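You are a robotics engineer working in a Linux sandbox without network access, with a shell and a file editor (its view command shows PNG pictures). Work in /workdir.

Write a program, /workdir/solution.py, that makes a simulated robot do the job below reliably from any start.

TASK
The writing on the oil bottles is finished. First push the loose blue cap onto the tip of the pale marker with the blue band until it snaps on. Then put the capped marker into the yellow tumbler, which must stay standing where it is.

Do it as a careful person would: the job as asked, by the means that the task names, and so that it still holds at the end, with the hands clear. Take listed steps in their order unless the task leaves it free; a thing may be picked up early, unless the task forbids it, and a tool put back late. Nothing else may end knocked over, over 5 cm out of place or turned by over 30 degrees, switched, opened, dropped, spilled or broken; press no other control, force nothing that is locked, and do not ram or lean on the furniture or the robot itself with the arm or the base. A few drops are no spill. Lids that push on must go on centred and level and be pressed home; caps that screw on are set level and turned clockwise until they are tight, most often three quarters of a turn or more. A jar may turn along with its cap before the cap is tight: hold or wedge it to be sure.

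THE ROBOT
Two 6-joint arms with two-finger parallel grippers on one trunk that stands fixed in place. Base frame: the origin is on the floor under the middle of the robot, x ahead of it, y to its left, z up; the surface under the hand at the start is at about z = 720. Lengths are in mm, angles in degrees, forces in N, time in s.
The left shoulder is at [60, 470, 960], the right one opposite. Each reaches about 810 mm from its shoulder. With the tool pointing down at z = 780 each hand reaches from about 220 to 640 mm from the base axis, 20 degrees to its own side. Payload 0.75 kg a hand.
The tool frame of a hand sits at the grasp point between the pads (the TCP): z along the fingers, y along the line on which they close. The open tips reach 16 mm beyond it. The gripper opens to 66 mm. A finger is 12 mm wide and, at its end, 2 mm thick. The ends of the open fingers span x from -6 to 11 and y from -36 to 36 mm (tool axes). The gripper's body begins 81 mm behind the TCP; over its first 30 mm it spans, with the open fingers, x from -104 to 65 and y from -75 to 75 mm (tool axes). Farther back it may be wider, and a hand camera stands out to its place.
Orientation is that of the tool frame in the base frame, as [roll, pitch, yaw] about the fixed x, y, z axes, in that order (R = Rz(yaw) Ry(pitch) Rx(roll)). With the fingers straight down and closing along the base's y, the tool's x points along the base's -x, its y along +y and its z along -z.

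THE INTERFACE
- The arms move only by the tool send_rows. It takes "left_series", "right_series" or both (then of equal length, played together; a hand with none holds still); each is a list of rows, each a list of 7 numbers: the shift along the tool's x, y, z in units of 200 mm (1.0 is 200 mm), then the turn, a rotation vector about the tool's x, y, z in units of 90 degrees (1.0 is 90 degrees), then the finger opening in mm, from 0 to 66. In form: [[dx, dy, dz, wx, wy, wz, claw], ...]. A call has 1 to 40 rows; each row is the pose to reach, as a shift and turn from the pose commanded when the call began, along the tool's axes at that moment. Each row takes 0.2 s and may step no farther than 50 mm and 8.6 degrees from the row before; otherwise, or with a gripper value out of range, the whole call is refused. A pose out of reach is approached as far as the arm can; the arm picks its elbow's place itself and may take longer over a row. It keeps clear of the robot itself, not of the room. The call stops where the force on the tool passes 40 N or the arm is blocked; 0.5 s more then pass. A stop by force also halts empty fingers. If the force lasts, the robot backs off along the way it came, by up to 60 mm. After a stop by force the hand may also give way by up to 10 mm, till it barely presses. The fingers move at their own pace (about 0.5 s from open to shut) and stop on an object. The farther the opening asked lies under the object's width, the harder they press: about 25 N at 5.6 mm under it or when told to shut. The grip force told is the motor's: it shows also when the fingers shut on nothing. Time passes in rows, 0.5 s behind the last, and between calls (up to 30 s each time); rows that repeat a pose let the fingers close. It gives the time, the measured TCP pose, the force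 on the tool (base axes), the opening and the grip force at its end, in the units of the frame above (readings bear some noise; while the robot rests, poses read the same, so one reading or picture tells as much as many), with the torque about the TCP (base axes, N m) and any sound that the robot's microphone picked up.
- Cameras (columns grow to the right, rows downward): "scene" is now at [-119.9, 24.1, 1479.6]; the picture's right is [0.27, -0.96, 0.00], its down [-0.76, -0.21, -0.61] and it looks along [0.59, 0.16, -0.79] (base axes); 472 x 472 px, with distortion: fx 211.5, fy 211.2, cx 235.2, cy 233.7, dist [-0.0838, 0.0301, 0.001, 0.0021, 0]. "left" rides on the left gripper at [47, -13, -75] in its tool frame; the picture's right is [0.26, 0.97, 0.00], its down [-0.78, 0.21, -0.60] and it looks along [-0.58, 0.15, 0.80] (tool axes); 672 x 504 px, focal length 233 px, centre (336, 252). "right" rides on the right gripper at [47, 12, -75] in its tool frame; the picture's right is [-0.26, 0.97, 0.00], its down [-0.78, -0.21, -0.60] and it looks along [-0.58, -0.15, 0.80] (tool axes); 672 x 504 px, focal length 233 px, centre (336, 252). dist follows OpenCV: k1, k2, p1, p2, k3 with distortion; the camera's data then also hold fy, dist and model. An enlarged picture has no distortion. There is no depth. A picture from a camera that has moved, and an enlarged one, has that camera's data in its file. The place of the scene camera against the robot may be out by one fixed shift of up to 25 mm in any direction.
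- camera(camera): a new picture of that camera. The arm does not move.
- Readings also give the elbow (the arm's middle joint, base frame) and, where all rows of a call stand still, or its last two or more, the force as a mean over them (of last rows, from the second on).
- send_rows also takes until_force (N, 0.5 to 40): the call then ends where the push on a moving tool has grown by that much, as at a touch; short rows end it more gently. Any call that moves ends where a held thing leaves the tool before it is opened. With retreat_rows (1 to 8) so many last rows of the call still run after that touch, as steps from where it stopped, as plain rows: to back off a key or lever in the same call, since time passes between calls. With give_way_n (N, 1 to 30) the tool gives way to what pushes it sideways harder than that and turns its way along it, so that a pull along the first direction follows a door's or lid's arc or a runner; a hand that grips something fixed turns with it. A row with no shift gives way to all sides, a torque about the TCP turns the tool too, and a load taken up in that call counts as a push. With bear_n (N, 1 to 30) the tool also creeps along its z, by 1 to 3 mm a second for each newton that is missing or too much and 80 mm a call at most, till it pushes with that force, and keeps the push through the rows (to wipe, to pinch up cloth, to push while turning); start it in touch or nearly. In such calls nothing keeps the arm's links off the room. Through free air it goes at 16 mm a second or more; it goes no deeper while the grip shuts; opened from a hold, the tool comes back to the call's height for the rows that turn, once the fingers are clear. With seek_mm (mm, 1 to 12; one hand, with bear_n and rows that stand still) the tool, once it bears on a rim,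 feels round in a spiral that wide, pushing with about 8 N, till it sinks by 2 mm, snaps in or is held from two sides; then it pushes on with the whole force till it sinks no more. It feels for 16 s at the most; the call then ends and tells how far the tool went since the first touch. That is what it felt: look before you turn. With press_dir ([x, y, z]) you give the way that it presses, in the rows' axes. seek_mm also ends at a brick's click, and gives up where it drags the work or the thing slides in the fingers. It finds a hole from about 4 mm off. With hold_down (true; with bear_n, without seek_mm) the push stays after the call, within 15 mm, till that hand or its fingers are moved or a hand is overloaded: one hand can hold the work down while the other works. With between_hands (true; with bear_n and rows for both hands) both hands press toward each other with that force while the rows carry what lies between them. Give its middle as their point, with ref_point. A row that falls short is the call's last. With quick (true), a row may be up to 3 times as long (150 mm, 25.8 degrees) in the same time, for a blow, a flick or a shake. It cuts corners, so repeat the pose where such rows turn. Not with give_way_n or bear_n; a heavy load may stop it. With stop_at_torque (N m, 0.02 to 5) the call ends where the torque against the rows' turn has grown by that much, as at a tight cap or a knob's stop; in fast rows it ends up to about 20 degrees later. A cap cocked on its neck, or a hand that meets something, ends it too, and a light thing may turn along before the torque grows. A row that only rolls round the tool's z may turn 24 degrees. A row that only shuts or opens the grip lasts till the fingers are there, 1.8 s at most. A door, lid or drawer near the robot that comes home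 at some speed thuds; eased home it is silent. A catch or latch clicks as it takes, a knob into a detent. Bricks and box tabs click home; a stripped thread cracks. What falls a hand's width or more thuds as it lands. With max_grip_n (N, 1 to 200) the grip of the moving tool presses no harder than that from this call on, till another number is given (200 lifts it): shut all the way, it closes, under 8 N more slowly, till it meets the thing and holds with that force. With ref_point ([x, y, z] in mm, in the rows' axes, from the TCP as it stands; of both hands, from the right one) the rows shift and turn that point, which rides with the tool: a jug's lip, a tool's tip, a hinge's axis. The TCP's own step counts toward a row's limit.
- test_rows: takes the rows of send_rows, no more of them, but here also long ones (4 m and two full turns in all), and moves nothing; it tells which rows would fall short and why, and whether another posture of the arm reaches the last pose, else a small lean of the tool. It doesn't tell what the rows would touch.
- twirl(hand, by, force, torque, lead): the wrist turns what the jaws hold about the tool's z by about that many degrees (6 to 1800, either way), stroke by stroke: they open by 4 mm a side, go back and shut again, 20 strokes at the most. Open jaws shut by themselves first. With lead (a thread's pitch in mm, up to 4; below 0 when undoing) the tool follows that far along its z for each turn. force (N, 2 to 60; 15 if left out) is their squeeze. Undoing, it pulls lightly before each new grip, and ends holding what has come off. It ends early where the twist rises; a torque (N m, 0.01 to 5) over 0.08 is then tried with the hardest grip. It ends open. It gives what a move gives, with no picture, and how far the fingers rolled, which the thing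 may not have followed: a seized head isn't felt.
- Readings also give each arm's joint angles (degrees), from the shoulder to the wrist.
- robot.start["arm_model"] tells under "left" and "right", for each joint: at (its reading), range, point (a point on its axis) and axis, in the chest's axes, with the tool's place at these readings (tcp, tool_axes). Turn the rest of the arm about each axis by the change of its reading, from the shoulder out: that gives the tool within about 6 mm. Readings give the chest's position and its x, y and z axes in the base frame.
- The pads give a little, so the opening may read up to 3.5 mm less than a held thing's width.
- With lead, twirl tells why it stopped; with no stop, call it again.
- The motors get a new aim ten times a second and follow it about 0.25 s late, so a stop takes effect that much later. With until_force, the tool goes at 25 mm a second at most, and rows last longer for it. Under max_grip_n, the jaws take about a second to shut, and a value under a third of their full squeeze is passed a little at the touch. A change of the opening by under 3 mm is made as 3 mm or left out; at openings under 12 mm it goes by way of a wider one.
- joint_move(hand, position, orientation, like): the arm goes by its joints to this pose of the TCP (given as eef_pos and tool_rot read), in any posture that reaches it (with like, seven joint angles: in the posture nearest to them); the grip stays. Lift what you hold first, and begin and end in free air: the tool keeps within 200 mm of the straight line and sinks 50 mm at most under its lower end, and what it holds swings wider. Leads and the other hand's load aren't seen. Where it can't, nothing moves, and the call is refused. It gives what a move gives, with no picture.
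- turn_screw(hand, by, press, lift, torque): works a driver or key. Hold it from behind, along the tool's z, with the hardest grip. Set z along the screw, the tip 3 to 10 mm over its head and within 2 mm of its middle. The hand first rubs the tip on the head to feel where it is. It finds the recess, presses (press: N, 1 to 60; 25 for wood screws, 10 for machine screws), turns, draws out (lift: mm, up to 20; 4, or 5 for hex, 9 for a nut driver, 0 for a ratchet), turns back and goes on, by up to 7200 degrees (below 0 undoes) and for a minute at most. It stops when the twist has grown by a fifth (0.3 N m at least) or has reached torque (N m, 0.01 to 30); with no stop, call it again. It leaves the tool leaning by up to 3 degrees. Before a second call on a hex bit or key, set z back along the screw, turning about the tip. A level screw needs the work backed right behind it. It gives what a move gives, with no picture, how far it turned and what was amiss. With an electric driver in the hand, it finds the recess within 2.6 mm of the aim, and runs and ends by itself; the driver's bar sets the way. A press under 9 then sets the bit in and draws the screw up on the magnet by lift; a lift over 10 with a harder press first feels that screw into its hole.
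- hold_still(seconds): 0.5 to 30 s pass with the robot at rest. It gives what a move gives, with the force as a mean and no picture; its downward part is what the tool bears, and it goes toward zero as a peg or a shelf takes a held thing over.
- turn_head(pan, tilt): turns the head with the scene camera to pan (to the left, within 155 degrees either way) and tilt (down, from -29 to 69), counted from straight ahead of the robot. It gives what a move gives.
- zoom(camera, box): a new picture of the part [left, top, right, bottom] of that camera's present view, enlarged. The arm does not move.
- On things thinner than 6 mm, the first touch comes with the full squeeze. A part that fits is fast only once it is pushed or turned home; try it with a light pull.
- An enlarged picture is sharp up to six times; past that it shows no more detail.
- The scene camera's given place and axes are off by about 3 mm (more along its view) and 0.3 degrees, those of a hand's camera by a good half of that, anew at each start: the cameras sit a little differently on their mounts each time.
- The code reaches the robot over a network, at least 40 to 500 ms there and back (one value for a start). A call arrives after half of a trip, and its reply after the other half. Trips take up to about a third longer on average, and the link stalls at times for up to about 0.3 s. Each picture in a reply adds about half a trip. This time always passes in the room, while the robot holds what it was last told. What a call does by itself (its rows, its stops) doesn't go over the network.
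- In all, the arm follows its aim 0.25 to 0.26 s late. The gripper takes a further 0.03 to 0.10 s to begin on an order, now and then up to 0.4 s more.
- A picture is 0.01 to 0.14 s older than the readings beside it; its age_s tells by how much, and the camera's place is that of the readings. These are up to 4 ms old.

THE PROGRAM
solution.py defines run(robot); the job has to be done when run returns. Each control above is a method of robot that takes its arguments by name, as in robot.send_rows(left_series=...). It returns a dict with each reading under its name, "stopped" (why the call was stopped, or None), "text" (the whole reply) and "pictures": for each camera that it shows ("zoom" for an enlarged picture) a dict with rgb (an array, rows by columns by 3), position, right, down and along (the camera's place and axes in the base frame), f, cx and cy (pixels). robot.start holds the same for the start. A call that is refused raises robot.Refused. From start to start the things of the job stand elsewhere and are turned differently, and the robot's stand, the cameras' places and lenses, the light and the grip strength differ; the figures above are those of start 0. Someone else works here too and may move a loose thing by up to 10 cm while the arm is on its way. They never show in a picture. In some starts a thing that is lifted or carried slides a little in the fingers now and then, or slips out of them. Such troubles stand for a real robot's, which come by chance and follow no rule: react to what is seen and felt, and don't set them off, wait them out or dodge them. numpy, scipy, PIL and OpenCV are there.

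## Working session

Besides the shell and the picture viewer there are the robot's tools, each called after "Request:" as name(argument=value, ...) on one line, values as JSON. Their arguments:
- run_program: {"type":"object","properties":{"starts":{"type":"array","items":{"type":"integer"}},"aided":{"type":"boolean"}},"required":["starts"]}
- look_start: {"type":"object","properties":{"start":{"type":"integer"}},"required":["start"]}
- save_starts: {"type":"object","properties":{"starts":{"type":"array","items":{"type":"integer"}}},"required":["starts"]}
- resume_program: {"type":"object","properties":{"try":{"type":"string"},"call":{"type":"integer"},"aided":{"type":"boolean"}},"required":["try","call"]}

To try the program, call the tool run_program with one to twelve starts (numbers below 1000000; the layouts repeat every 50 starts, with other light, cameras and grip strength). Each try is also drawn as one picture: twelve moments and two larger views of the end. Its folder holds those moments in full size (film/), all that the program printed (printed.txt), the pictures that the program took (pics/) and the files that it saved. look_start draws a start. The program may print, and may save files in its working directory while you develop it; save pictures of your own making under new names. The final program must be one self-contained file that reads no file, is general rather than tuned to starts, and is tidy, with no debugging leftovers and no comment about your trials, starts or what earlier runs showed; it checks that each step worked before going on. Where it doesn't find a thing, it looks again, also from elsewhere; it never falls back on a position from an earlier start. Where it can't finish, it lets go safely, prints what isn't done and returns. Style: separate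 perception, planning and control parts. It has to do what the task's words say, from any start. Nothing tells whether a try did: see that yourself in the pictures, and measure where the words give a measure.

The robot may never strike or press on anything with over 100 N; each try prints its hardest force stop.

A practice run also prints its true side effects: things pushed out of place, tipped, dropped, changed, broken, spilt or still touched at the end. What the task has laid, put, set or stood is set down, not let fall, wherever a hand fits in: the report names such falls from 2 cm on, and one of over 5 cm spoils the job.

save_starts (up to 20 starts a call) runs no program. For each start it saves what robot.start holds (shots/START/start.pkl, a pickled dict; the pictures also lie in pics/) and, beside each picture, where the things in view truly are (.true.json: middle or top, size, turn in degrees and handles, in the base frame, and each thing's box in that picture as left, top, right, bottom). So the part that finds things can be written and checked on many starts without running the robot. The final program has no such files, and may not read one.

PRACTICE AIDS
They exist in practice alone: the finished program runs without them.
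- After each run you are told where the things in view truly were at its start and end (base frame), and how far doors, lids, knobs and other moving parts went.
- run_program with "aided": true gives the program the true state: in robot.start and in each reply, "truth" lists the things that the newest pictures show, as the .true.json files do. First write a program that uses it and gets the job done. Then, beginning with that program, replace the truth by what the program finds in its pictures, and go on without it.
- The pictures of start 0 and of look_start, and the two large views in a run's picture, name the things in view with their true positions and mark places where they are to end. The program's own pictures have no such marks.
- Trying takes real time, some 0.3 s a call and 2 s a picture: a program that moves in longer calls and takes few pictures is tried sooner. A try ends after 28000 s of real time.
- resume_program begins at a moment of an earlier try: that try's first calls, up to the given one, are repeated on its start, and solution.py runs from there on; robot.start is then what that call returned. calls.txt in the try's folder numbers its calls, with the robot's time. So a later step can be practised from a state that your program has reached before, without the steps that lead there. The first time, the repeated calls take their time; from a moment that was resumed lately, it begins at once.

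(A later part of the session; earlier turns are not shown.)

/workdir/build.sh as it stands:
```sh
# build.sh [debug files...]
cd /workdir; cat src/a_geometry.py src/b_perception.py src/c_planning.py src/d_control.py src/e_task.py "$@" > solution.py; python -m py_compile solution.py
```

```bash
cd /workdir && cat src/e_task.py
```

```text
# ======================================================================================
# The job
# ======================================================================================

class Job:
    """The steps of the job, each with its check, and the way back from a step that failed."""

    def __init__(self, robot):
        self.robot, self.table = robot, Table(robot)
        self.hands = self.left, self.right = Hand(robot, "left"), Hand(robot, "right")
        self.marker = MARKER    # the marker's present shape: bare, loosely capped or capped
        self.tumbler = pose()   # where the tumbler was last seen
        self.spots = []         # places that are known to be on the table's free part
        self.presses = 0        # presses without a snap since the cap was slipped on
        self.stowed = False

    # ---- knowing where things are

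    def missing(self):
        """The kinds of things that are neither in a hand nor known to be on the table or in the tumbler."""
        known = list(self.table.places) + [hand.held for hand in self.hands] + [CAPPED] * self.stowed
        if MARKER in known:
            self.marker = MARKER
        kinds = [(TUMBLER,), (MARKER,), (CAP,)] if self.marker is MARKER else [(TUMBLER,), (self.marker, MARKER)]
        return [kind for kind in kinds if kind[0] not in known]

    def found_by(self, *lookers):
        """Look over the table for what is missing; tells whether all is found."""
        for looker in lookers:
            self.table.search(self.missing(), looker)
        return not self.missing()

    def survey(self):
        """Find all that isn't in a hand: as things stand, then with the hands out of the way, then from above."""
        for shape in list(self.table.places):
            if not self.table.confirm(shape) and shape is not TUMBLER:
                self.table.places.pop(shape, None)
        if self.found_by(self.table):
            return
        holders = [hand for hand in self.hands if hand.held]
        for hand in self.hands:
            if not hand.held:
                self.park(hand)
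        if self.found_by(self.table, *holders):
            return
        for hand in holders:
            self.put_down(hand, hand)
            self.park(hand)
        if self.found_by(self.table):
            return
        if self.marker is CAPPED and TUMBLER in self.table.places:
            hand = self.nearer_to_tumbler()
            self.travel(hand, plan_overlook(hand, self.room().tumbler[:3, 3]))
            self.stowed = self.seen_in_tumbler(hand)
            self.park(hand)
        for hand, (x, share) in itertools.product(self.hands, ((260, 0.1), (400, 0.45))):
            if self.missing():
                self.travel(hand, plan_overlook(hand, np.array([x, share * hand.arm.shoulder[1]])))
                self.found_by(hand)
                self.park(hand)
        if self.missing():
            raise Trouble(f"the {self.missing()[0][0].name} is not to be seen")

    def confirm(self, shape):
        """Make sure that a thing has not been moved; tells whether the scene camera could see it."""
        before = self.table.places[shape]
        seen = self.table.confirm(shape)
        if shape not in self.table.places or np.linalg.norm(step_between(before, self.table.places[shape])[:3]) > 8:
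            raise Trouble(f"the {shape.name} is not where it was")
        return seen

    def sight(self, hand, shape, search, unsure=1.5, landmarks=()):
        """Set a hand's offsets right by a thing on the table, and by such others as its camera takes in."""
        offsets, places = hand.doubt(), self.table.places
        shapes = [shape] + [other for other in landmarks if other is not shape
                            and hand.camera.takes_in(hand.eye, thing_spheres(other, places[other]))]
        views = [hand.look(thing_spheres(s, places[s]), search, offsets) for s in shapes]
        chains = [(s, resting(s, places[s], unsure if s is shape else 2, 1.5)) for s in shapes]
        if not fit(views, chains, search=search).good(0, view=0):
            raise Unseen(f"the {hand.side} hand doesn't see the {shape.name}")
        hand.believe(offsets)
        places[shape] = chains[0][1].pose
        if shape is CAP and cap_is_reversed(views[:1], places[CAP]):
            places[CAP] = places[CAP] @ END_FOR_END
            raise Trouble("the cap rests the other way round")
        print('  offsets', hand.side, hand.offsets, 'sd', np.sqrt(np.diag(hand.covariance)))

    def check_grip(self, hand):
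        """See how the thing lies in a hand, and whether a loose cap is still on."""
        shape = hand.held
        if not hand.has_something:
            raise Trouble(f"the {hand.side} hand doesn't hold the {shape.name}")
        view = hand.look(thing_spheres(shape, hand.load), 25)
        share, grip = find_grip(view, shape, hand.pose, hand.grip)
        if shape is LOOSELY_CAPPED and find_grip(view, MARKER, hand.pose, grip)[0] > share:
            self.marker = hand.held = MARKER
            raise Trouble("the cap is not on the marker")
        if not share:
            raise Unseen(f"the {shape.name} is not seen in the {hand.side} hand")
        print('  grip', hand.side, step_between(hand.grip, grip), grip[:3, 3], grip[:3, 2] * 57.3, hand.width)
        hand.grip = grip
        self.check_cap_ends(hand, [view])

    @staticmethod
    def check_cap_ends(hand, views):
        if hand.held is CAP and cap_is_reversed(views, hand.load):
            hand.grip, hand.ready = hand.grip @ END_FOR_END, False
            raise Trouble("the cap is held the other way round")

    def watch(self, hands, search, resting_shapes=()):
        """Fit hands, what they hold and things on the table to the pictures of their cameras and the scene's.

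        Each thing has to be seen, and not plainly amiss in the picture of the hand that is nearest to it.
        """
        holders = [hand for hand in hands if hand.held]
        things = [(hand.held, hand.load) for hand in holders] + [(s, self.table.places[s]) for s in resting_shapes]
        spheres = np.vstack([thing_spheres(*thing) for thing in things])
        offsets = {hand: hand.doubt() for hand in hands}
        views = [self.table.look(spheres, search + 5)] + [h.look(spheres, search + 5, offsets[h]) for h in hands]
        grips = [gripped(hand.held, hand.grip, 1.5, 2) for hand in holders]
        chains = [(hand.held, Chain(ToolPose(hand.arm, hand.q, offsets[hand]), grip))
                  for hand, grip in zip(holders, grips)]
        chains += [(shape, resting(shape, self.table.places[shape], 2, 0)) for shape in resting_shapes]
        quality = fit(views, chains, search=search)
        for number, (shape, _) in enumerate(chains):
            in_shade = number == 0 and resting_shapes
            if quality.bad(number, view=min(number + 1, len(hands))) or not (quality.good(number) or in_shade):
                raise Unseen(f"the {shape.name} is not seen where it should be")
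        for hand in hands:
            hand.believe(offsets[hand])
        for hand, grip in zip(holders, grips):
            print('  ', hand.side, 'grip step', step_between(hand.grip, grip.pose), 'offsets', hand.offsets)
            hand.grip = grip.pose
            self.check_cap_ends(hand, views)
        self.table.places.update((shape, chain.pose) for shape, chain in chains[len(holders):])
        if len(holders) == 2:
            rel = inverse(self.left.load) @ self.right.load
            print('  mouth', on_axis(rel, CAP_LENGTH), 'tilt', rel[:2, 2] * 57.3)
        if self.left.held: print('  rear', on_axis(self.left.load, 130), self.left.load[:3, 2] * 57.3)

    def seen_in_tumbler(self, hand):
        tumbler = self.room().tumbler
        blue = blue_in_tumbler(hand.look(thing_spheres(TUMBLER, tumbler), 10), tumbler)
        print('blue', blue)
        return blue > 25

    # ---- getting about

    def room(self, *aside, spheres=NO_SPHERES):
        """The room with the things on the table, but for those set aside, and with further spheres."""
        self.tumbler = self.table.places.get(TUMBLER, self.tumbler)
        things = [thing_spheres(shape, place) for shape, place in self.table.places.items()
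                  if shape not in aside + (TUMBLER,)]
        return Room(self.tumbler, np.vstack([spheres] + things))

    def other(self, hand):
        return self.right if hand is self.left else self.left

    def nearer_to_tumbler(self):
        return min(self.hands, key=lambda hand: np.linalg.norm(hand.arm.shoulder - self.room().tumbler[:3, 3]))

    def travel(self, hand, goal, *aside):
        other = self.other(hand)
        hand.follow(plan_route(hand, self.room(*aside, spheres=other.spheres(other.q)), goal))

    def park(self, hand):
        if TUMBLER not in self.table.places:
            hand.rise(TABLE_Z + OVER_RIM + 30 - hand.pose[2, 3])
        goal = plan_wait(hand, self.room(), self.spots)
        if np.linalg.norm(step_between(hand.pose, goal)[:3]) > 40:
            self.travel(hand, goal)

    def make_way(self, hand, tools):
        """Have the other hand step aside if it is near to some tool poses of this one."""
        other = self.other(hand)
        needed = np.vstack([hand.spheres(q) for q in [hand.q] + [hand.posture_for(tool) for tool in tools]])
        if gap(needed, other.spheres(other.q)) < (50 if other.held else 80):
            self.travel(other, plan_wait(other, self.room(spheres=needed), self.spots))

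    # ---- taking and putting down

    def pick(self, hand, shape, grasp):
        side = self.table.places[shape][:3, 0]

        def tool():
            place = self.table.places[shape]
            return pose_along(place[:3, 3], place[:3, 2], side) @ grasp.tool

        hand.tried.append((shape, inverse(grasp.tool)))
        lookout = plan_lookout(hand, self.room(shape), tool())
        self.make_way(hand, [lookout, tool()])
        hand.opening = GRASP_OPENING
        self.travel(hand, lookout)
        self.confirm(TUMBLER)
        self.sight(hand, shape, 75, unsure=1.5 if self.confirm(shape) else 15, landmarks=list(self.table.places))
        self.travel(hand, backed_off(tool()), shape)
        self.sight(hand, shape, 15)
        hand.glide(tool() @ along(-5), tolerance=1.3)
        hand.opening = CLOSE_OPENING
        hand.glide(tool(), pace=3, touching=True)
        print('  at', step_between(tool(), hand.pose), hand.width)
        lifted = shifted(backed_off(tool()), 12 * Z)
        hand.set_fingers(0)
        hand.held, hand.grip = shape, centred(inverse(hand.pose) @ self.table.places.pop(shape))
        hand.glide(lifted)
        self.check_grip(hand)

    def bring(self, hand, plan, lift):
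        """Carry a thing to a height over the pose that plan() gives; plan anew if it slides in the fingers."""
        for _ in range(5):
            place, grip = plan(), hand.grip
            self.make_way(hand, [shifted(place, k * lift * Z) @ inverse(grip) for k in (0, 1)])
            self.travel(hand, shifted(place, lift * Z) @ inverse(grip))
            self.check_grip(hand)
            if np.abs(step_between(grip, hand.grip)[:5]).max() < 4.5:
                return place
        raise Trouble(f"the {hand.held.name} keeps sliding in the fingers")

    def put_down(self, hand, taker):
        """Put a thing on the table where `taker` gets a good grasp of it; if it isn't seen, by its last known grip."""
        def plan():
            return plan_rest(hand, taker, self.room(), self.spots)

        try:
            place = self.bring(hand, plan, 30)
            self.watch([hand], 15)
        except Unseen:
            place = plan()
            self.travel(hand, shifted(place, 30 * Z) @ inverse(hand.grip))
        tool = just_over_table(place @ inverse(hand.grip))
        hand.glide(shifted(tool, 7 * Z), tolerance=1.5)
        hand.glide(tool, pace=5, touching=True)
        self.table.places[hand.held] = place
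        hand.let_go(GRASP_OPENING)
        hand.glide(shifted(hand.pose @ along(-40), 25 * Z))

    def fetch(self, hand, shape):
        """Take a thing so that it can be used; if it lies badly for that, move it to a better place first."""
        for moves in itertools.count():
            if hand.held is shape and hand.ready:
                return
            for holder in self.hands:
                if holder.held is shape or holder.held and holder is hand:
                    self.put_down(holder, hand if holder.held is shape else holder)
            place, room = self.table.places[shape], self.room(shape)
            grasp, cost = choose_grasp(hand, room, shape, place, grasps_to_use)
            print('fetch', shape.name, 'cost %.1f' % cost)
            options = [(cost, grasp, hand, shape not in TAKEN_STANDING or is_upright(place))]
            if cost > 4 + 2 * moves:
                for mover in self.hands:
                    grasp, cost = choose_grasp(mover, room, shape, place, grasps_to_move)
                    options.append((cost + 3 * bool(mover.held), grasp, mover, False))
                    print('  move cost %.1f' % cost, mover.side)
            cost, grasp, taker, ready = min(options, key=lambda option: option[0])
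            if grasp is None or moves > 3:
                raise Trouble(f"the {hand.side} hand can't take the {shape.name}")
            if taker.held:
                self.put_down(taker, taker)
            self.pick(taker, shape, grasp)
            taker.ready = ready

    # ---- capping

    def stand_marker(self):
        left, right = self.hands
        marker = self.bring(left, lambda: plan_stand(left, right, self.room(), self.table.eye[:3, 3], self.spots), 22)
        print('stand', on_axis(marker, 130), marker[:3, 2] * 57.3)
        self.watch([left], 20)
        left.glide(shifted(marker, 6 * Z) @ inverse(left.grip), pace=8, tolerance=1.5)
        left.glide(shifted(marker, -4.5 * Z) @ inverse(left.grip), pace=4, touching=True)

    def go_over_marker(self, grip, height):
        """Bring the right hand to where a cap at `grip` would be that high over its seat."""
        left, right = self.hands
        room = self.room(spheres=left.spheres(left.q, load=False))
        tool = plan_over(right, grip, room, self.table.eye[:3, 3], left.load)
        self.travel(right, shifted(tool, -height * left.load[:3, 2]))

    def in_line(self, grip, depth):
        """The right hand's pose with a cap at `grip` on the marker's axis, its mouth `depth` past the nib's point."""
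        return cap_on_axis(self.left.load, self.right.pose @ grip, depth) @ inverse(grip)

    def slip_cap_on(self):
        left, right = self.hands
        self.go_over_marker(right.grip, STANDOFF)
        self.check_grip(right)
        self.watch(self.hands, 20)
        right.glide(self.in_line(right.grip, -10), pace=8, tolerance=1.0)
        self.watch(self.hands, 6)
        right.glide(self.in_line(right.grip, -3), pace=5, tolerance=1.0)
        right.heard, self.presses = "", 0
        right.glide(self.in_line(right.grip, COLLAR - 3), pace=4, touching=True)
        left.grip = inverse(left.pose) @ pose(aligned(right.load, left.load[:3, 2])[:3, :3], left.load[:3, 3])
        right.let_go(CLOSE_OPENING)
        self.marker = left.held = LOOSELY_CAPPED
        right.glide(right.pose @ along(-35))

    def cap_is_fast(self):
        """Take the cap again and pull lightly; a loose cap stays in the right hand."""
        left, right = self.hands
        right.set_fingers(CLOSE_OPENING)
        right.glide(self.in_line(UNDER_FINGERTIPS, COLLAR + 18), pace=5, tolerance=1.5)
        right.set_fingers(0)
        before = inverse(left.pose) @ right.pose
        grip = centred(inverse(right.pose) @ left.load @ along(SEATED))
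        right.glide(right.pose @ along(-12), pace=4, touching=True)
        fast = step_between(before, inverse(left.pose) @ right.pose)[2] > -6
        if fast:
            right.set_fingers(CLOSE_OPENING)
        else:
            self.marker, left.held, right.held, right.grip, right.ready = MARKER, MARKER, CAP, grip, True
        right.glide(right.pose @ along(-35))
        return fast

    def press_cap_home(self):
        left, right = self.hands
        if np.abs(step_between(right.pose, self.in_line(UNDER_FINGERTIPS, COLLAR - 25)) / [1, 1, 4, 1, 1, 1]).max() > 8:
            self.go_over_marker(UNDER_FINGERTIPS, 25)
        self.watch(self.hands, 8 + 12 * bool(self.presses))
        right.opening = 0
        right.glide(self.in_line(UNDER_FINGERTIPS, COLLAR - 12), pace=5)
        right.glide(self.in_line(UNDER_FINGERTIPS, COLLAR - 5), pace=5, tolerance=0.8)
        right.glide(self.in_line(UNDER_FINGERTIPS, COLLAR), pace=3, touching=True)
        self.presses += 1
        right.press(lambda: "snap" in right.heard)
        right.glide(self.in_line(UNDER_FINGERTIPS, COLLAR - 30))
        if "snap" not in right.heard and not (self.presses > 1 and self.cap_is_fast()):
            raise Trouble("the cap did not snap on")
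        self.marker, left.held, left.ready = CAPPED, CAPPED, False
        right.opening = GRASP_OPENING
        self.park(right)
        left.rise(25)

    # ---- stowing

    def stow(self, hand):
        self.confirm(TUMBLER)
        place = self.bring(hand, lambda: plan_stow(hand, self.room()), OVER_RIM)
        planned_for = self.table.places[TUMBLER][:3, 3]

        def tool(lift):
            return shifted(place, self.table.places[TUMBLER][:3, 3] - planned_for + lift * Z) @ inverse(hand.grip)

        print('stow', place[:3, 2] * 57.3, tool(0)[:3, 2] * 57.3, 'gap', self.room().gap(hand.spheres(hand.posture_for(tool(0)), CLOSE_OPENING, load=False)))
        self.watch([hand], 20, [TUMBLER])
        hand.glide(tool(OVER_RIM - 8))
        hand.glide(tool(60), pace=10)
        self.watch([hand], 5, [TUMBLER])
        hand.glide(tool(0), pace=8, touching=True)
        hand.let_go(CLOSE_OPENING)
        hand.glide(shifted(hand.pose @ along(-45), 25 * Z), pace=8)
        self.stowed = self.seen_in_tumbler(hand)
        if not self.stowed:
            raise Trouble("the marker is not seen in the tumbler")

    # ---- the whole

    def go_on(self):
        """Do what is left of the job, from whatever state it is in."""
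        left, right = self.hands
        for hand in self.hands:
            hand.take_command()
        self.survey()
        if not self.spots:
            self.table.gauge()
            self.spots = self.table.bare_spots()
        print('survey', len(self.spots), {s.name: on_axis(p, s.middle) for s, p in self.table.places.items()})
        if self.marker is MARKER:
            for hand, shape in 2 * [(right, CAP), (left, MARKER)]:
                self.fetch(hand, shape)
            self.stand_marker()
            self.slip_cap_on()
        elif self.marker is LOOSELY_CAPPED:
            self.fetch(left, LOOSELY_CAPPED)
            self.stand_marker()
        if self.marker is LOOSELY_CAPPED:
            self.press_cap_home()
        if not self.stowed:
            hand = self.nearer_to_tumbler()
            self.fetch(hand, CAPPED)
            self.stow(hand)
        for hand in self.hands:
            self.park(hand)
        self.confirm(TUMBLER)

    def lift_clear(self, hand):
        """Open a hand that has nothing to hold, and lift it clear."""
        other = self.other(hand)
        hand.hold_still()
        if hand.opening == 0 and not (hand.held and hand.has_something):
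            hand.let_go(float(np.clip(hand.width + 12, CLOSE_OPENING, 66)))
        hand.rise(clearing_lift(hand, self.room(spheres=other.spheres(other.q))))
        hand.take_command()

    def back_off(self, regrasp):
        """Get the hands clear after a failed step, and see what they still hold; some shapes are to be taken anew."""
        left, right = self.hands
        if left.held is LOOSELY_CAPPED and self.presses and "snap" in right.heard:
            self.marker, left.held, left.ready = CAPPED, CAPPED, False
        for hand in (right, left):
            self.lift_clear(hand)
            hand.ready &= hand.held not in regrasp
        for hand in self.hands:
            if hand.held and hand.ready:
                self.check_grip(hand)

    def give_up(self):
        """Put down what is held, get the hands clear and tell what isn't done."""
        for hand in (self.right, self.left):
            try:
                self.lift_clear(hand)
                if hand.held:
                    self.put_down(hand, hand)
                self.park(hand)
            except (Trouble, self.robot.Refused) as trouble:
                print(f"Not done: the {hand.side} hand is not free and clear, as {trouble}.")
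        if self.marker is not CAPPED:
            print("Not done: the cap is not snapped onto the marker.")
        print("Not done: the marker is not in the tumbler." if not self.stowed
              else "Not sure: the marker is in the tumbler, but the last check failed.")


ATTEMPTS, REPEATS = 30, 7


def run(robot):
    job, last, repeats = Job(robot), None, 0
    for _ in range(ATTEMPTS):
        try:
            if last:
                anew = repeats % 2 == 1 or isinstance(last, NoWay)
                job.back_off(regrasp=[job.marker] * anew + [CAP] * (repeats % 3 == 2))
            job.go_on()
            return print("Done: the capped marker stands in the tumbler.")
        except (Trouble, robot.Refused) as trouble:
            print(f"Trouble: {trouble}")
            last, repeats = trouble, repeats + 1 if str(trouble) == str(last) else 0
            if repeats == REPEATS:
                break
    job.give_up()
```

```bash
cd /workdir && cat src/debug.py; cat show.py; cat calls.py
```

```text
# ---- development only
import pickle, time, builtins, traceback, inspect
from PIL import Image
np.set_printoptions(precision=1, suppress=True, linewidth=200)
_out = []
def print(*a):
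    line = ' '.join(str(x) for x in a)
    _out.append(line)
    open('debug.txt', 'w').write('\n'.join(_out) + '\n')
    if line.startswith(('Trouble', 'Not', 'Done', 'SUM', 'INJ', 'Traceback')): builtins.print(line[:1500 if line.startswith(('Trace', 'SUM')) else 125], f'(fit {_n[0]})')
_fit = fit
_n = [0]
def draw(view, things, reach=1.5):
    im = view.rgb.copy()
    for e in outline(view, things):
        match_edge(view, e, reach)
        for p, o, f, h in zip(e.pixels, e.offsets, e.found, e.hidden):
            c = (0,255,0) if f and abs(o) < 0.8+0.3*e.scale else (255,160,0) if f else (255,0,255) if h else (255,0,0)
            cv2.circle(im, tuple(int(v) for v in np.floor(p)), 1, c, -1)
    return im
_worst = {}
def fit(views, things, *a, **k):
    q = _fit(views, things, *a, **k)
    who = inspect.stack()[1].function
    if who != 'search_table':
        _n[0] += 1
        now = [(s, c.pose) for s, c in things]
        ims = [draw(v, now) for v in views]
        ims = [np.pad(i, ((0, 504-len(i)), (0, 0), (0, 0))) for i in ims]
        Image.fromarray(np.hstack(ims)).save(f'fit_{_n[0]:03d}_{who}.jpg', quality=88)
        print(f'  fit {_n[0]} {who}', [s.name for s, _ in things], 'agree', q.agree.astype(int).tolist(), 'differ', q.differ.astype(int).tolist())
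        _worst[_n[0], who] = round(q.share(0), 2)
    return q

class Recorder:
    def __init__(self, robot):
        self._r, self.start, self.Refused, self.log, self.n = robot, robot.start, robot.Refused, [], 0
    def __getattr__(self, name):
        if name.startswith('_'): raise AttributeError(name)
        f = getattr(self._r, name)
        def call(**k):
            r = f(**k)
            self.n += 1
            job = _job[0]
            self.log.append(dict(n=self.n, name=name, args=k, reply={a: b for a, b in r.items() if a != 'pictures'},
                                 cmd=job and hasattr(job, 'right') and [h.command.copy() for h in job.hands]))
            extra = [l for l in r.get('text', '').split('\n') if name != 'zoom' and not l.startswith(('clock', 'left', 'right', 'chest', 'head', 'truth', 'stops so', 'stopped in'))]
            if extra or r.get('stopped'): print('   >>', self.n, name, r.get('stopped'), extra)
            return r
        return call
_job = [None]
_init = Job.__init__
def _job_init(self, robot):
    _job[0] = self
    _init(self, robot)
Job.__init__ = _job_init
_run = run
def run(robot):
    pickle.dump(dict(robot.start), open('start.pkl', 'wb'))
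    rec = Recorder(robot)
    try:
        _run(rec)
    except Exception:
        print(traceback.format_exc()[-1400:].join(['Traceback ', '']))
    pickle.dump(rec.log, open('log.pkl', 'wb'))
    forces = [l.split()[1] for l in _out if l.startswith('   F')]
    heard = [l.split('heard:')[1][:-2] for l in _out if 'heard:' in l]
    print('SUM force', forces[-1:], heard, 'worst', sorted((float(v), k) for k, v in _worst.items())[:2], [l[:9] for l in _out if l.startswith('blue')])
import sys,glob,numpy as np,cv2
from PIL import Image
# show.py cols height RUN:n1,n2 RUN:n ...   (fit pictures by number, or file patterns)
cols=int(sys.argv[1]);H=int(sys.argv[2])
fs=[]
for spec in sys.argv[3:]:
    r,items=spec.split(':'); a,b=r.split('_'); run=f'/workdir/runs/{a}_start{b}'
    for a in items.split(','):
        fs+=sorted(glob.glob(f'{run}/fit_{int(a):03d}_*')) if a.isdigit() else sorted(glob.glob(f'{run}/{a}'))
ims=[]
for f in fs:
    i=np.array(Image.open(f).convert('RGB'));i=cv2.resize(i,(int(i.shape[1]*H/i.shape[0]),H),interpolation=cv2.INTER_AREA)
    cv2.putText(i,'/'.join(f.split('/')[3:])[:-4],(3,13),0,.45,(255,0,0));ims.append(i)
rows=[np.hstack(ims[k:k+cols]) for k in range(0,len(ims),cols)];W=max(r.shape[1] for r in rows)
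Image.fromarray(np.vstack([np.pad(r,((0,0),(0,W-r.shape[1]),(0,0))) for r in rows])).save('/workdir/tmp/a.png')
import pickle,sys,numpy as np
np.set_printoptions(precision=1,suppress=True,linewidth=200)
a,b=sys.argv[1].split('_');side=sys.argv[2];lo,hi=map(int,sys.argv[3:5])
for e in pickle.load(open(f'/workdir/runs/{a}_start{b}/log.pkl','rb')):
    if lo<=e['n']<=hi:
        r=e['reply']
        if e['name']=='zoom': print(e['n'],'zoom',e['args']['camera']); continue
        rows=e['args'].get(side+'_series')
        print(e['n'],e['name'],len(rows) if rows else '-',r['clock'],np.array(r[side+'_eef_pos']),np.array(r[side+'_tool_rot']),'F',np.array(r[side+'_force']),'w',r[side+'_gripper_width'],r[side+'_gripper_force'],'q',np.delete(r[side+'_joint angles'],2),(r['stopped'] or '')[:50])
```

```bash
cd /workdir && cp solution.py tmp/solution_017.py && bash build.sh src/debug.py && echo built
```

```text
built
```

Request:
run_program(starts=[55,56,16,58,62,63,64,65,66,67,68,100])

```text
start 55: the program ran to its end; ended at 155 s after 115 calls; force stops 0; side effects: none; picture: runs/018_start55/film.png
truly, at the start (base frame, mm): blue marker middle [352.0, 59.0, 729.0], turned -2.0 degrees; yellow tumbler middle [389.0, 240.0, 791.0], turned 121.0 degrees; blue marker cap middle [340.0, -121.0, 738.0], turned -90.0 degrees
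truly, at the end (base frame, mm): blue marker middle [399.0, 237.0, 789.0], turned 91.0 degrees; yellow tumbler middle [389.0, 240.0, 791.0], turned 121.0 degrees; blue marker cap middle [415.0, 236.0, 844.0], turned -14.0 degrees; maroon rag middle [617.0, -370.0, 731.0], its own corners [[577.0, -232.0, 721.0], [501.0, -457.0, 727.0], [676.0, -468.0, 724.0], [711.0, -320.0, 725.0]], 63% lying open
truly, parts that move: near sanitiser bottle press disc turns from 0 (shut) to 22 (open) degrees: 14 at the start, 14 to 14 on the way, 14 at the end; first oil bottle press disc turns from 0 (shut) to 22 (open) degrees: 0 at the start, 0 to 0 on the way, 0 at the end
Done: the capped marker stands in the tumbler. (fit 29)
SUM force ['24'] [' snap'] worst [(0.68, (28, 'watch')), (0.76, (16, 'watch'))] ['blue 439.'] (fit 29)

start 56: the program ran to its end; ended at 185 s after 140 calls; force stops 0; side effects: none; picture: runs/018_start56/film.png
truly, at the start (base frame, mm): blue marker middle [402.0, 59.0, 729.0], turned -2.0 degrees; yellow tumbler middle [499.0, 30.0, 791.0], turned -19.0 degrees; blue marker cap middle [390.0, -121.0, 738.0], turned -90.0 degrees
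truly, at the end (base frame, mm): blue marker middle [487.0, 39.0, 789.0], turned 25.0 degrees; yellow tumbler middle [499.0, 30.0, 791.0], turned -19.0 degrees; blue marker cap middle [480.0, 50.0, 844.0], turned -56.0 degrees
truly, parts that move: near sanitiser bottle press disc turns from 0 (shut) to 22 (open) degrees: 14 at the start, 14 to 14 on the way, 14 at the end
Done: the capped marker stands in the tumbler. (fit 36)
SUM force ['24'] [' snap'] worst [(0.65, (32, 'confirm')), (0.67, (35, 'watch'))] ['blue 421.'] (fit 36)

start 16: the program ran to its end; ended at 240 s after 161 calls; force stops 0; side effects: none; picture: runs/018_start16/film.png
truly, at the start (base frame, mm): blue marker middle [402.0, 59.0, 729.0], turned -2.0 degrees; yellow tumbler middle [489.0, 99.0, 791.0], turned 23.0 degrees; blue marker cap middle [390.0, -121.0, 738.0], turned -90.0 degrees
truly, at the end (base frame, mm): blue marker middle [498.0, 96.0, 788.0], turned 70.0 degrees; yellow tumbler middle [489.0, 99.0, 791.0], turned 23.0 degrees; blue marker cap middle [514.0, 89.0, 843.0], turned -30.0 degrees
truly, parts that move: near sanitiser bottle press disc turns from 0 (shut) to 22 (open) degrees: 14 at the start, 14 to 14 on the way, 14 at the end
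Done: the capped marker stands in the tumbler. (fit 43)
SUM force ['24'] [' snap'] worst [(0.58, (12, 'sight')), (0.67, (42, 'watch'))] ['blue 434.'] (fit 43)

start 58: the program ran to its end; ended at 349 s after 189 calls; force stops 0; side effects: none; picture: runs/018_start58/film.png
truly, at the start (base frame, mm): blue marker middle [302.0, 109.0, 729.0], turned -2.0 degrees; yellow tumbler middle [389.0, 177.0, 791.0], turned 28.0 degrees; blue marker cap middle [290.0, -71.0, 738.0], turned -90.0 degrees
truly, at the end (base frame, mm): blue marker middle [400.0, 179.0, 789.0], turned 142.0 degrees; yellow tumbler middle [389.0, 177.0, 791.0], turned 28.0 degrees; blue marker cap middle [416.0, 180.0, 844.0], turned 11.0 degrees; maroon rag middle [567.0, -321.0, 731.0], its own corners [[527.0, -182.0, 721.0], [451.0, -407.0, 727.0], [626.0, -418.0, 724.0], [661.0, -270.0, 725.0]], 63% lying open; second oil bottle press disc middle [709.0, -441.0, 882.0], turned to 0.0 degrees (shut 0.0, open 22.0); white cap middle [709.0, -441.0, 868.0], turned -107.0 degrees
truly, parts that move: near sanitiser bottle press disc turns from 0 (shut) to 22 (open) degrees: 14 at the start, 14 to 14 on the way, 14 at the end; first oil bottle press disc turns from 0 (shut) to 22 (open) degrees: 0 at the start, 0 to 0 on the way, 0 at the end; second oil bottle press disc turns from 0 (shut) to 22 (open) degrees: 0 at the start, 0 to 0 on the way, 0 at the end
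Trouble: there is no place to stand the marker (fit 12)
Trouble: the cap did not snap on (fit 28)
Trouble: there is no clear way for the left hand (fit 35)
Done: the capped marker stands in the tumbler. (fit 49)
SUM force ['21'] [' snap'] worst [(0.68, (48, 'watch')), (0.75, (30, 'find_grip'))] ['blue 463.'] (fit 49)

start 62: the program ran to its end; ended at 154 s after 115 calls; force stops 0; side effects: none; picture: runs/018_start62/film.png
truly, at the start (base frame, mm): blue marker middle [352.0, 59.0, 729.0], turned -2.0 degrees; yellow tumbler middle [366.0, 201.0, 791.0], turned -65.0 degrees; blue marker cap middle [340.0, -121.0, 738.0], turned -90.0 degrees
truly, at the end (base frame, mm): blue marker middle [377.0, 202.0, 789.0], turned 105.0 degrees; yellow tumbler middle [366.0, 201.0, 791.0], turned -65.0 degrees; blue marker cap middle [393.0, 203.0, 844.0], turned 13.0 degrees; maroon rag middle [617.0, -371.0, 731.0], its own corners [[577.0, -232.0, 721.0], [501.0, -457.0, 727.0], [676.0, -468.0, 724.0], [711.0, -320.0, 725.0]], 63% lying open
truly, parts that move: near sanitiser bottle press disc turns from 0 (shut) to 22 (open) degrees: 14 at the start, 14 to 14 on the way, 14 at the end
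Done: the capped marker stands in the tumbler. (fit 29)
SUM force ['18'] [' snap'] worst [(0.66, (28, 'watch')), (0.8, (26, 'find_grip'))] ['blue 432.'] (fit 29)

start 63: the program ran to its end; ended at 160 s after 108 calls; force stops 0; side effects: none; picture: runs/018_start63/film.png
truly, at the start (base frame, mm): blue marker middle [352.0, 59.0, 729.0], turned -2.0 degrees; yellow tumbler middle [457.0, 116.0, 791.0], turned 80.0 degrees; blue marker cap middle [340.0, -121.0, 738.0], turned -90.0 degrees
truly, at the end (base frame, mm): blue marker middle [454.0, 117.0, 789.0], turned 87.0 degrees; yellow tumbler middle [457.0, 116.0, 791.0], turned 80.0 degrees; blue marker cap middle [455.0, 116.0, 846.0], turned -29.0 degrees; maroon rag middle [617.0, -370.0, 731.0], its own corners [[577.0, -232.0, 721.0], [501.0, -457.0, 727.0], [676.0, -468.0, 724.0], [711.0, -320.0, 725.0]], 63% lying open
truly, parts that move: near sanitiser bottle press disc turns from 0 (shut) to 22 (open) degrees: 14 at the start, 14 to 14 on the way, 14 at the end
Done: the capped marker stands in the tumbler. (fit 29)
SUM force ['21'] [' snap'] worst [(0.74, (28, 'watch')), (0.82, (25, 'confirm'))] ['blue 516.'] (fit 29)

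start 64: the program ran to its end; ended at 168 s after 113 calls; force stops 0; side effects: none; picture: runs/018_start64/film.png
truly, at the start (base frame, mm): blue marker middle [352.0, 59.0, 729.0], turned -2.0 degrees; yellow tumbler middle [473.0, 236.0, 791.0], turned 69.0 degrees; blue marker cap middle [340.0, -121.0, 738.0], turned -90.0 degrees
truly, at the end (base frame, mm): blue marker middle [481.0, 245.0, 789.0], turned 95.0 degrees; yellow tumbler middle [473.0, 236.0, 791.0], turned 69.0 degrees; blue marker cap middle [489.0, 258.0, 844.0], turned 34.0 degrees; maroon rag middle [617.0, -370.0, 731.0], its own corners [[577.0, -232.0, 721.0], [501.0, -457.0, 727.0], [676.0, -468.0, 724.0], [711.0, -320.0, 725.0]], 63% lying open
truly, parts that move: near sanitiser bottle press disc turns from 0 (shut) to 22 (open) degrees: 14 at the start, 14 to 14 on the way, 14 at the end
Done: the capped marker stands in the tumbler. (fit 29)
SUM force ['21'] [' snap'] worst [(0.73, (28, 'watch')), (0.8, (20, 'confirm'))] ['blue 437.'] (fit 29)

start 65: the program ran to its end; ended at 168 s after 112 calls; force stops 0; side effects: none; picture: runs/018_start65/film.png
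truly, at the start (base frame, mm): blue marker middle [352.0, 59.0, 729.0], turned -2.0 degrees; yellow tumbler middle [365.0, 243.0, 791.0], turned -152.0 degrees; blue marker cap middle [340.0, -121.0, 738.0], turned -90.0 degrees
truly, at the end (base frame, mm): blue marker middle [375.0, 242.0, 789.0], turned 80.0 degrees; yellow tumbler middle [365.0, 243.0, 791.0], turned -152.0 degrees; blue marker cap middle [392.0, 241.0, 844.0], turned -12.0 degrees; maroon rag middle [617.0, -371.0, 731.0], its own corners [[577.0, -232.0, 721.0], [501.0, -457.0, 727.0], [676.0, -468.0, 724.0], [711.0, -320.0, 725.0]], 63% lying open
truly, parts that move: near sanitiser bottle press disc turns from 0 (shut) to 22 (open) degrees: 14 at the start, 14 to 14 on the way, 14 at the end
Done: the capped marker stands in the tumbler. (fit 29)
SUM force ['24'] [' snap'] worst [(0.65, (28, 'watch')), (0.8, (21, 'confirm'))] ['blue 445.'] (fit 29)

start 66: the program ran to its end; ended at 229 s after 164 calls; force stops 0; side effects: none; picture: runs/018_start66/film.png
truly, at the start (base frame, mm): blue marker middle [402.0, 59.0, 729.0], turned -2.0 degrees; yellow tumbler middle [489.0, 99.0, 791.0], turned 23.0 degrees; blue marker cap middle [390.0, -121.0, 738.0], turned -90.0 degrees
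truly, at the end (base frame, mm): blue marker middle [490.0, 98.0, 789.0], turned 84.0 degrees; yellow tumbler middle [489.0, 99.0, 791.0], turned 23.0 degrees; blue marker cap middle [491.0, 98.0, 846.0], turned -18.0 degrees
truly, parts that move: near sanitiser bottle press disc turns from 0 (shut) to 22 (open) degrees: 14 at the start, 14 to 14 on the way, 14 at the end
Done: the capped marker stands in the tumbler. (fit 44)
SUM force ['24'] [' snap'] worst [(0.75, (43, 'watch')), (0.77, (13, 'find_grip'))] ['blue 318.'] (fit 44)

start 67: the program ran to its end; ended at 166 s after 109 calls; force stops 0; side effects: none; picture: runs/018_start67/film.png
truly, at the start (base frame, mm): blue marker middle [302.0, 109.0, 729.0], turned -2.0 degrees; yellow tumbler middle [306.0, 307.0, 791.0], turned -72.0 degrees; blue marker cap middle [290.0, -71.0, 738.0], turned -90.0 degrees
truly, at the end (base frame, mm): blue marker middle [316.0, 300.0, 789.0], turned 81.0 degrees; yellow tumbler middle [306.0, 307.0, 791.0], turned -72.0 degrees; blue marker cap middle [328.0, 292.0, 844.0], turned -30.0 degrees; maroon rag middle [567.0, -321.0, 731.0], its own corners [[527.0, -182.0, 721.0], [451.0, -407.0, 727.0], [626.0, -418.0, 724.0], [661.0, -270.0, 725.0]], 63% lying open; white cap middle [709.0, -441.0, 868.0], turned -107.0 degrees; first oil bottle press disc middle [728.0, -369.0, 882.0], turned to 0.0 degrees (shut 0.0, open 22.0); white cap middle [728.0, -369.0, 868.0], turned -94.0 degrees; near sanitiser bottle press disc middle [711.0, -228.0, 882.0], turned to 14.0 degrees (shut 0.0, open 22.0)
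truly, parts that move: near sanitiser bottle press disc turns from 0 (shut) to 22 (open) degrees: 14 at the start, 14 to 14 on the way, 14 at the end; first oil bottle press disc turns from 0 (shut) to 22 (open) degrees: 0 at the start, 0 to 0 on the way, 0 at the end
Done: the capped marker stands in the tumbler. (fit 30)
SUM force ['15'] [' snap'] worst [(0.75, (9, 'sight')), (0.76, (29, 'watch'))] ['blue 447.'] (fit 30)

start 68: the program ran to its end; ended at 152 s after 109 calls; force stops 0; side effects: none; picture: runs/018_start68/film.png
truly, at the start (base frame, mm): blue marker middle [402.0, 109.0, 729.0], turned -2.0 degrees; yellow tumbler middle [502.0, 200.0, 791.0], turned -41.0 degrees; blue marker cap middle [390.0, -71.0, 738.0], turned -90.0 degrees
truly, at the end (base frame, mm): blue marker middle [502.0, 202.0, 789.0], turned 83.0 degrees; yellow tumbler middle [502.0, 200.0, 791.0], turned -41.0 degrees; blue marker cap middle [504.0, 201.0, 846.0], turned -11.0 degrees
truly, parts that move: near sanitiser bottle press disc turns from 0 (shut) to 22 (open) degrees: 14 at the start, 14 to 14 on the way, 14 at the end
Done: the capped marker stands in the tumbler. (fit 29)
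SUM force ['15'] [' snap'] worst [(0.73, (28, 'watch')), (0.8, (6, 'find_grip'))] ['blue 525.'] (fit 29)

start 100: the program ran to its end; ended at 158 s after 115 calls; force stops 0; side effects: none; picture: runs/018_start100/film.png
truly, at the start (base frame, mm): blue marker middle [352.0, 59.0, 729.0], turned -2.0 degrees; yellow tumbler middle [386.0, 231.0, 791.0], turned 48.0 degrees; blue marker cap middle [340.0, -121.0, 738.0], turned -90.0 degrees
truly, at the end (base frame, mm): blue marker middle [398.0, 230.0, 788.0], turned 89.0 degrees; yellow tumbler middle [386.0, 231.0, 791.0], turned 48.0 degrees; blue marker cap middle [414.0, 233.0, 844.0], turned 171.0 degrees; maroon rag middle [617.0, -371.0, 731.0], its own corners [[577.0, -232.0, 721.0], [501.0, -457.0, 727.0], [676.0, -468.0, 724.0], [711.0, -320.0, 725.0]], 63% lying open
truly, parts that move: near sanitiser bottle press disc turns from 0 (shut) to 22 (open) degrees: 14 at the start, 14 to 14 on the way, 14 at the end; first oil bottle press disc turns from 0 (shut) to 22 (open) degrees: 0 at the start, 0 to 0 on the way, 0 at the end
Done: the capped marker stands in the tumbler. (fit 29)
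SUM force ['12'] [' snap'] worst [(0.64, (28, 'watch')), (0.8, (9, 'sight'))] ['blue 422.'] (fit 29)
```

```bash
cd /workdir && cut -c1-220 runs/018_start58/debug.txt
```

```text
   ends False facing 0.85 ratio 1.07
  fit 1 gauge ['tumbler', 'marker', 'cap'] agree [[185, 69, 0], [101, 102, 0], [0, 48, 76]] differ [[15, 18, 0], [13, 9, 0], [0, 10, 1]]
survey 24 {'tumbler': array([406.6, 176.7, 790.5]), 'marker': array([319.6, 108.6, 729. ]), 'cap': array([307.7, -70.3, 738. ])}
fetch cap cost 0.0
  fit 2 confirm ['tumbler'] agree [[188]] differ [[12]]
  fit 3 confirm ['cap'] agree [[76]] differ [[2]]
  fit 4 sight ['cap'] agree [[116]] differ [[0]]
   ends False facing 0.98 ratio 1.02
  offsets right [-1.   0.4  0.3  0.   0.2  0.5 12.3 -2.3 -1.2] sd [0.8 0.6 0.9 0.6 1.2 3.6 6.9 6.  3.9]
  fit 5 sight ['cap'] agree [[117]] differ [[9]]
   ends False facing 0.91 ratio 1.01
  offsets right [-1.1  0.2  0.2  0.4  0.5  0.3 15.2 -0.4 -0.6] sd [0.8 0.5 0.8 0.5 1.  3.4 6.1 5.  3.6]
  at [ 0.3  0.1  0.2 -0.1  0.  -0.3] 30.0
  fit 6 find_grip ['cap'] agree [[91]] differ [[13]]
  grip right [ 0.1  0.3 -1.1 -0.6  2.2 -0.8] [ 0.9 -0.4 -3.2] [-2.2 -0.7 57.3] 18.5
   ends False facing 0.86 ratio 0.99
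fetch marker cost 0.9
  fit 7 confirm ['tumbler'] agree [[147]] differ [[8]]
  fit 8 confirm ['marker'] agree [[102]] differ [[7]]
  fit 9 sight ['marker'] agree [[136]] differ [[21]]
  offsets left [ 0.2  0.1 -0.1  4.9 -0.1  1.1  5.8 -1.6 -0.2] sd [0.9 0.6 0.8 1.7 1.4 1.8 9.2 8.  3.7]
  fit 10 sight ['marker'] agree [[182]] differ [[8]]
  offsets left [ 0.2  0.1 -0.2  5.3  1.3  1.1 10.4 -9.  -0. ] sd [0.8 0.5 0.8 1.5 1.1 1.6 7.4 5.1 3.6]
  at [ 0.6 -0.8 -0.3 -0.   0.   0.1] 30.0
  fit 11 find_grip ['marker'] agree [[179]] differ [[5]]
  grip left [ 1.6 -0.4 -0.1 -0.2 -1.5  0.1] [-51.1  -0.3  -5.2] [55.2  0.2 15.4] 16.2
  fit 12 find_grip ['marker'] agree [[145]] differ [[13]]
  grip left [  8.4  -0.7   3.7  -0.5 -11.2  -0.1] [-45.2  -1.  -12.4] [51.1  0.6 25.8] 16.2
Trouble: there is no place to stand the marker
  fit 13 find_grip ['cap'] agree [[90]] differ [[13]]
  grip right [-0.1 -0.  -0.1 -0.1  0.2 -0.4] [ 1.1 -0.3 -3.3] [-2.4 -0.8 57.2] 18.5
   ends False facing 0.86 ratio 1.03
  fit 14 confirm ['tumbler'] agree [[83]] differ [[9]]
survey 24 {'tumbler': array([406.7, 176.4, 790.5])}
  fit 15 find_grip ['marker'] agree [[190]] differ [[4]]
  grip left [ 2.8  0.7  0.4  0.6 -4.9 -0.1] [-43.6  -0.2 -14.6] [48.7  0.1 30.1] 16.2
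  fit 16 find_grip ['marker'] agree [[189]] differ [[5]]
  grip left [ 0. -0. -0.  0.  0.  0.] [-43.6  -0.3 -14.7] [48.7  0.1 30.1] 16.2
  fit 17 watch ['marker'] agree [[61], [192]] differ [[4], [4]]
   left grip step [-0.1  0.   0.   0.   0.   0.1] offsets [ 0.2  0.1 -0.2  5.1  1.4  1.3 10.7 -9.2 -0.1]
  rear [254.8 -55.6 756.8] [-49.7 -28.6   0. ]
fetch marker cost 0.1
  fit 18 confirm ['tumbler'] agree [[140]] differ [[13]]
  fit 19 confirm ['marker'] agree [[94]] differ [[4]]
  fit 20 sight ['marker', 'tumbler'] agree [[158, 6], [0, 89]] differ [[3, 0], [0, 3]]
  offsets left [  0.4   0.3  -0.2   4.    2.7   1.9  15.  -12.2   0.9] sd [0.8 0.5 0.9 0.4 0.7 0.9 6.7 4.2 3.9]
  fit 21 sight ['marker'] agree [[168]] differ [[4]]
  offsets left [  0.4   0.3  -0.1   3.9   2.8   2.   14.9 -12.    1. ] sd [0.8 0.5 0.8 0.5 0.8 1.1 6.7 4.2 3.8]
  at [-0.1 -1.5 -1.   0.3 -0.  -0.1] 30.2
  fit 22 find_grip ['marker'] agree [[167]] differ [[3]]
  grip left [-0.1 -0.1  2.4  0.   0.3  0. ] [-59.9  -0.1   1.1] [56.8 -0.   7.7] 16.2
  fit 23 find_grip ['marker'] agree [[134]] differ [[15]]
  grip left [-0.2  0.8  0.   0.4 -0.   0. ] [-59.9   0.7   1.3] [56.8 -0.4  7.8] 16.2
stand [442.7 -70.3 720. ] [ -0.    8.  -56.7]
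  fit 24 watch ['marker'] agree [[48], [133]] differ [[4], [16]]
   left grip step [-0. -0.  0. -0.  0.  0.] offsets [  0.1   0.3  -0.    4.9   2.1   1.8  15.4 -12.5   1.3]
  rear [435.7 -69.3 740.6] [ -0.7   8.9 -56.6]
  fit 25 find_grip ['cap'] agree [[92]] differ [[16]]
  grip right [ 0.4 -0.1  1.9 -0.1 -0.6 -1.1] [ 0.7 -0.3 -1.5] [-1.8 -0.9 57.3] 18.5
   ends False facing 0.86 ratio 0.87
  fit 26 watch ['marker', 'cap'] agree [[47, 77], [125, 62], [57, 93]] differ [[7, 8], [30, 24], [9, 11]]
   left grip step [-1.8 -0.4  0.1 -0.2  0.9  0. ] offsets [ -0.1   0.3  -0.1   4.8   2.4   1.2  14.6 -11.3   1.4]
   right grip step [ 0.1  0.1  0.1  0.1 -0.   0.6] offsets [-0.8  0.3  0.2  0.5  0.6  1.  20.3  1.8  0.4]
   ends False facing 0.66 ratio 1.23
   ends True facing 0.82 ratio 0.16
   ends False facing 0.86 ratio 0.89
  mouth [  1.7   1.6 -27. ] tilt [ 0.6 -0. ]
  rear [441.8 -70.4 721.4] [ -0.6   7.8 -56.8]
  fit 27 watch ['marker', 'cap'] agree [[45, 79], [121, 78], [35, 94]] differ [[3, 4], [37, 26], [19, 11]]
   left grip step [-0.2 -0.3  0.  -0.1  0.1  0. ] offsets [ -0.1   0.3  -0.1   4.8   2.4   1.1  14.5 -11.1   1.5]
   right grip step [ 0.1  0.1  0.1  0.1 -0.1 -1.6] offsets [-0.8  0.3  0.2  0.7  0.5  0.9 20.7  1.6  0.4]
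   ends False facing 0.67 ratio 1.30
   ends True facing 0.78 ratio 0.16
   ends False facing 0.86 ratio 0.82
  mouth [ 1.8 -0.2 -9.4] tilt [0.8 0. ]
  rear [441.6 -70.9 722. ] [ -0.7   7.8 -56.8]
  fit 28 watch ['loosely capped marker'] agree [[83], [194], [116]] differ [[0], [31], [33]]
   left grip step [-2.7 -0.6 -0.3 -0.2  1.   0.2] offsets [ -0.1   0.1  -0.1   4.7   2.    1.   15.6 -12.5   2.4]
  rear [441.7 -72.4 724. ] [ -0.3   7.1 -56.9]
   F 6 [ 0.6 -2.3  3.4  0.3  0.1  0. ] [4.6, 2.7, 1.7] [1.2, 0.4, -0.3]
   F 9 [ 1.  -2.4  3.7  0.3  0.1  0. ] [2.5, 2.7, 3.2] [-0.3, -0.2, 0.1]
   F 12 [ 2.  -3.2  5.   0.6  0.2  0. ] [-4.4, -4.7, 6.1] [-0.5, 0.0, -1.0]
   F 15 [ 2.4 -4.5  6.8  0.8  0.4  0.1] [7.6, 6.3, 11.6] [0.8, -0.4, 0.7]
Trouble: the cap did not snap on
  fit 29 find_grip ['loosely capped marker'] agree [[199]] differ [[17]]
  fit 30 find_grip ['marker'] agree [[118]] differ [[40]]
  grip left [-0.1 -0.2  0.1 -0.1  0.3  2.1] [-59.9  -0.3   0.4] [56.7  0.1  8.2] 16.2
  fit 31 confirm ['tumbler'] agree [[123]] differ [[7]]
survey 24 {'tumbler': array([406.5, 176.8, 790.5])}
  fit 32 find_grip ['loosely capped marker'] agree [[194]] differ [[23]]
  fit 33 find_grip ['marker'] agree [[121]] differ [[36]]
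  grip left [ 0.2 -0.1  0.1 -0.1  0.  -0.4] [-59.8  -0.1   0.6] [56.7 -0.   8.2] 16.2
stand [310.7 -25.6 720. ] [ -5.6   5.6 -56.7]
  fit 34 watch ['loosely capped marker'] agree [[125], [195]] differ [[6], [22]]
   left grip step [ 0.1  0.  -0.1  0.1 -0.3  0.4] offsets [ -0.1   0.1   0.    4.7   1.2  -0.   16.9 -12.3   3.8]
  rear [312.2 -21.4 744.1] [ -6.8   6.4 -56.5]
  fit 35 watch ['loosely capped marker'] agree [[110], [206], [113]] differ [[12], [11], [17]]
   left grip step [-0.2  0.1 -0.   0.1 -0.  -0.4] offsets [ -0.1   0.    0.1   5.    1.1   0.3  17.3 -11.9   5.1]
  rear [309.8 -24.1 721.7] [ -5.3   5.6 -56.8]
   F 6 [ 0.3 -1.3  2.   0.1 -0.   0. ] [1.1, 1.5, 4.5] [0.8, 0.7, -2.0]
   F 9 [ 0.4 -1.5  2.3  0.2 -0.   0. ] [3.8, 6.2, 8.6] [0.0, 0.3, -0.6]
   F 12 [ 0.6 -1.5  2.5  0.2  0.1  0.1] [1.4, 1.2, 11.3] [0.2, 0.3, -1.5]
   F 15 [ 0.7 -1.4  2.5  0.2  0.1  0.3] [-0.4, -4.1, 13.6] [0.1, -0.6, -0.9]
   F 18 [ 1.  -1.9  2.7  0.3  0.2  0.2] [2.4, 2.7, 20.0] [-0.4, 0.0, -0.5]
   >> 141 send_rows None ['heard: snap']
   F 21 [ 1.3 -1.5  3.7  0.2  0.3  0.2] [3.4, 3.8, 23.8] [-2.9, 1.6, 0.3]
Trouble: there is no clear way for the left hand
  fit 36 confirm ['tumbler'] agree [[99]] differ [[11]]
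survey 24 {'tumbler': array([406.5, 176.8, 790.5])}
  fit 37 find_grip ['capped marker'] agree [[199]] differ [[21]]
  grip left [ 3.9  1.2  6.3  0.1 -0.5 -1.1] [-54.3   0.    5.5] [56.8 -0.1  7.4] 16.2
  fit 38 find_grip ['capped marker'] agree [[204]] differ [[18]]
  grip left [-0.   0.1  0.   0.  -0.  -1.1] [-54.3  -0.1   5.5] [56.8 -0.1  7.4] 16.2
  fit 39 watch ['capped marker'] agree [[92], [206]] differ [[6], [18]]
   left grip step [ 0.1 -0.   0.  -0.  -0.   0.1] offsets [ -0.1   0.    0.1   4.8   1.1   0.1  17.3 -11.8   5. ]
  rear [442.1 -69.3 752.1] [  0.   -0.2 -57.3]
fetch capped marker cost 0.5
  fit 40 confirm ['tumbler'] agree [[185]] differ [[15]]
  fit 41 confirm ['capped marker'] agree [[106]] differ [[4]]
  fit 42 sight ['capped marker'] agree [[145]] differ [[10]]
  offsets left [ -0.3   0.2   0.5   4.6   1.9   0.3  18.7 -13.1   4.3] sd [0.7 0.7 0.8 0.6 0.6 1.4 7.  5.4 3.7]
  fit 43 sight ['capped marker'] agree [[221]] differ [[17]]
  offsets left [ -0.3   0.3   0.5   4.6   1.8   0.3  19.2 -13.2   4.3] sd [0.7 0.6 0.8 0.7 0.6 1.4 6.7 5.1 3.7]
  at [ 0.2  0.9  0.1 -0.1 -0.   0.2] 30.2
  fit 44 find_grip ['capped marker'] agree [[202]] differ [[17]]
  grip left [ 0.2  0.1  0.6 -1.2 -0.3 -0.3] [ 2.  -0.   6.6] [28.6 -1.2 49.7] 19.0
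  fit 45 confirm ['tumbler'] agree [[187]] differ [[13]]
  fit 46 find_grip ['capped marker'] agree [[193]] differ [[21]]
  grip left [-0.1 -0.1 -0.   0.  -0.   0.2] [2.1 0.1 6.5] [28.6 -1.2 49.7] 19.0
stow [ -8.    0.  -56.7] [ 21.4   1.6 -53.1] gap 17.129097143495528
  fit 47 watch ['capped marker', 'tumbler'] agree [[76, 177], [196, 94]] differ [[5, 12], [22, 0]]
   left grip step [-0.   0.  -0.   0.   0.  -0.3] offsets [ -0.6   0.3   0.5   4.8   1.7   0.2  23.6 -10.3   4.2]
  rear [405.3 178.2 890.9] [ -7.9   0.1 -56.8]
  fit 48 watch ['capped marker', 'tumbler'] agree [[33, 172], [147, 133]] differ [[23, 15], [62, 0]]
   left grip step [ 0.4 -0.   0.3 -0.2  0.1  0.2] offsets [-0.6  0.3  0.5  4.7  1.7  0.1 24.8 -9.5  3.6]
  rear [403.1 179.5 794. ] [ -7.7  -0.3 -56.8]
blue 463.79787934902214
  fit 49 confirm ['tumbler'] agree [[186]] differ [[14]]
Done: the capped marker stands in the tumbler.
SUM force ['21'] [' snap'] worst [(0.68, (48, 'watch')), (0.75, (30, 'find_grip'))] ['blue 463.']
```

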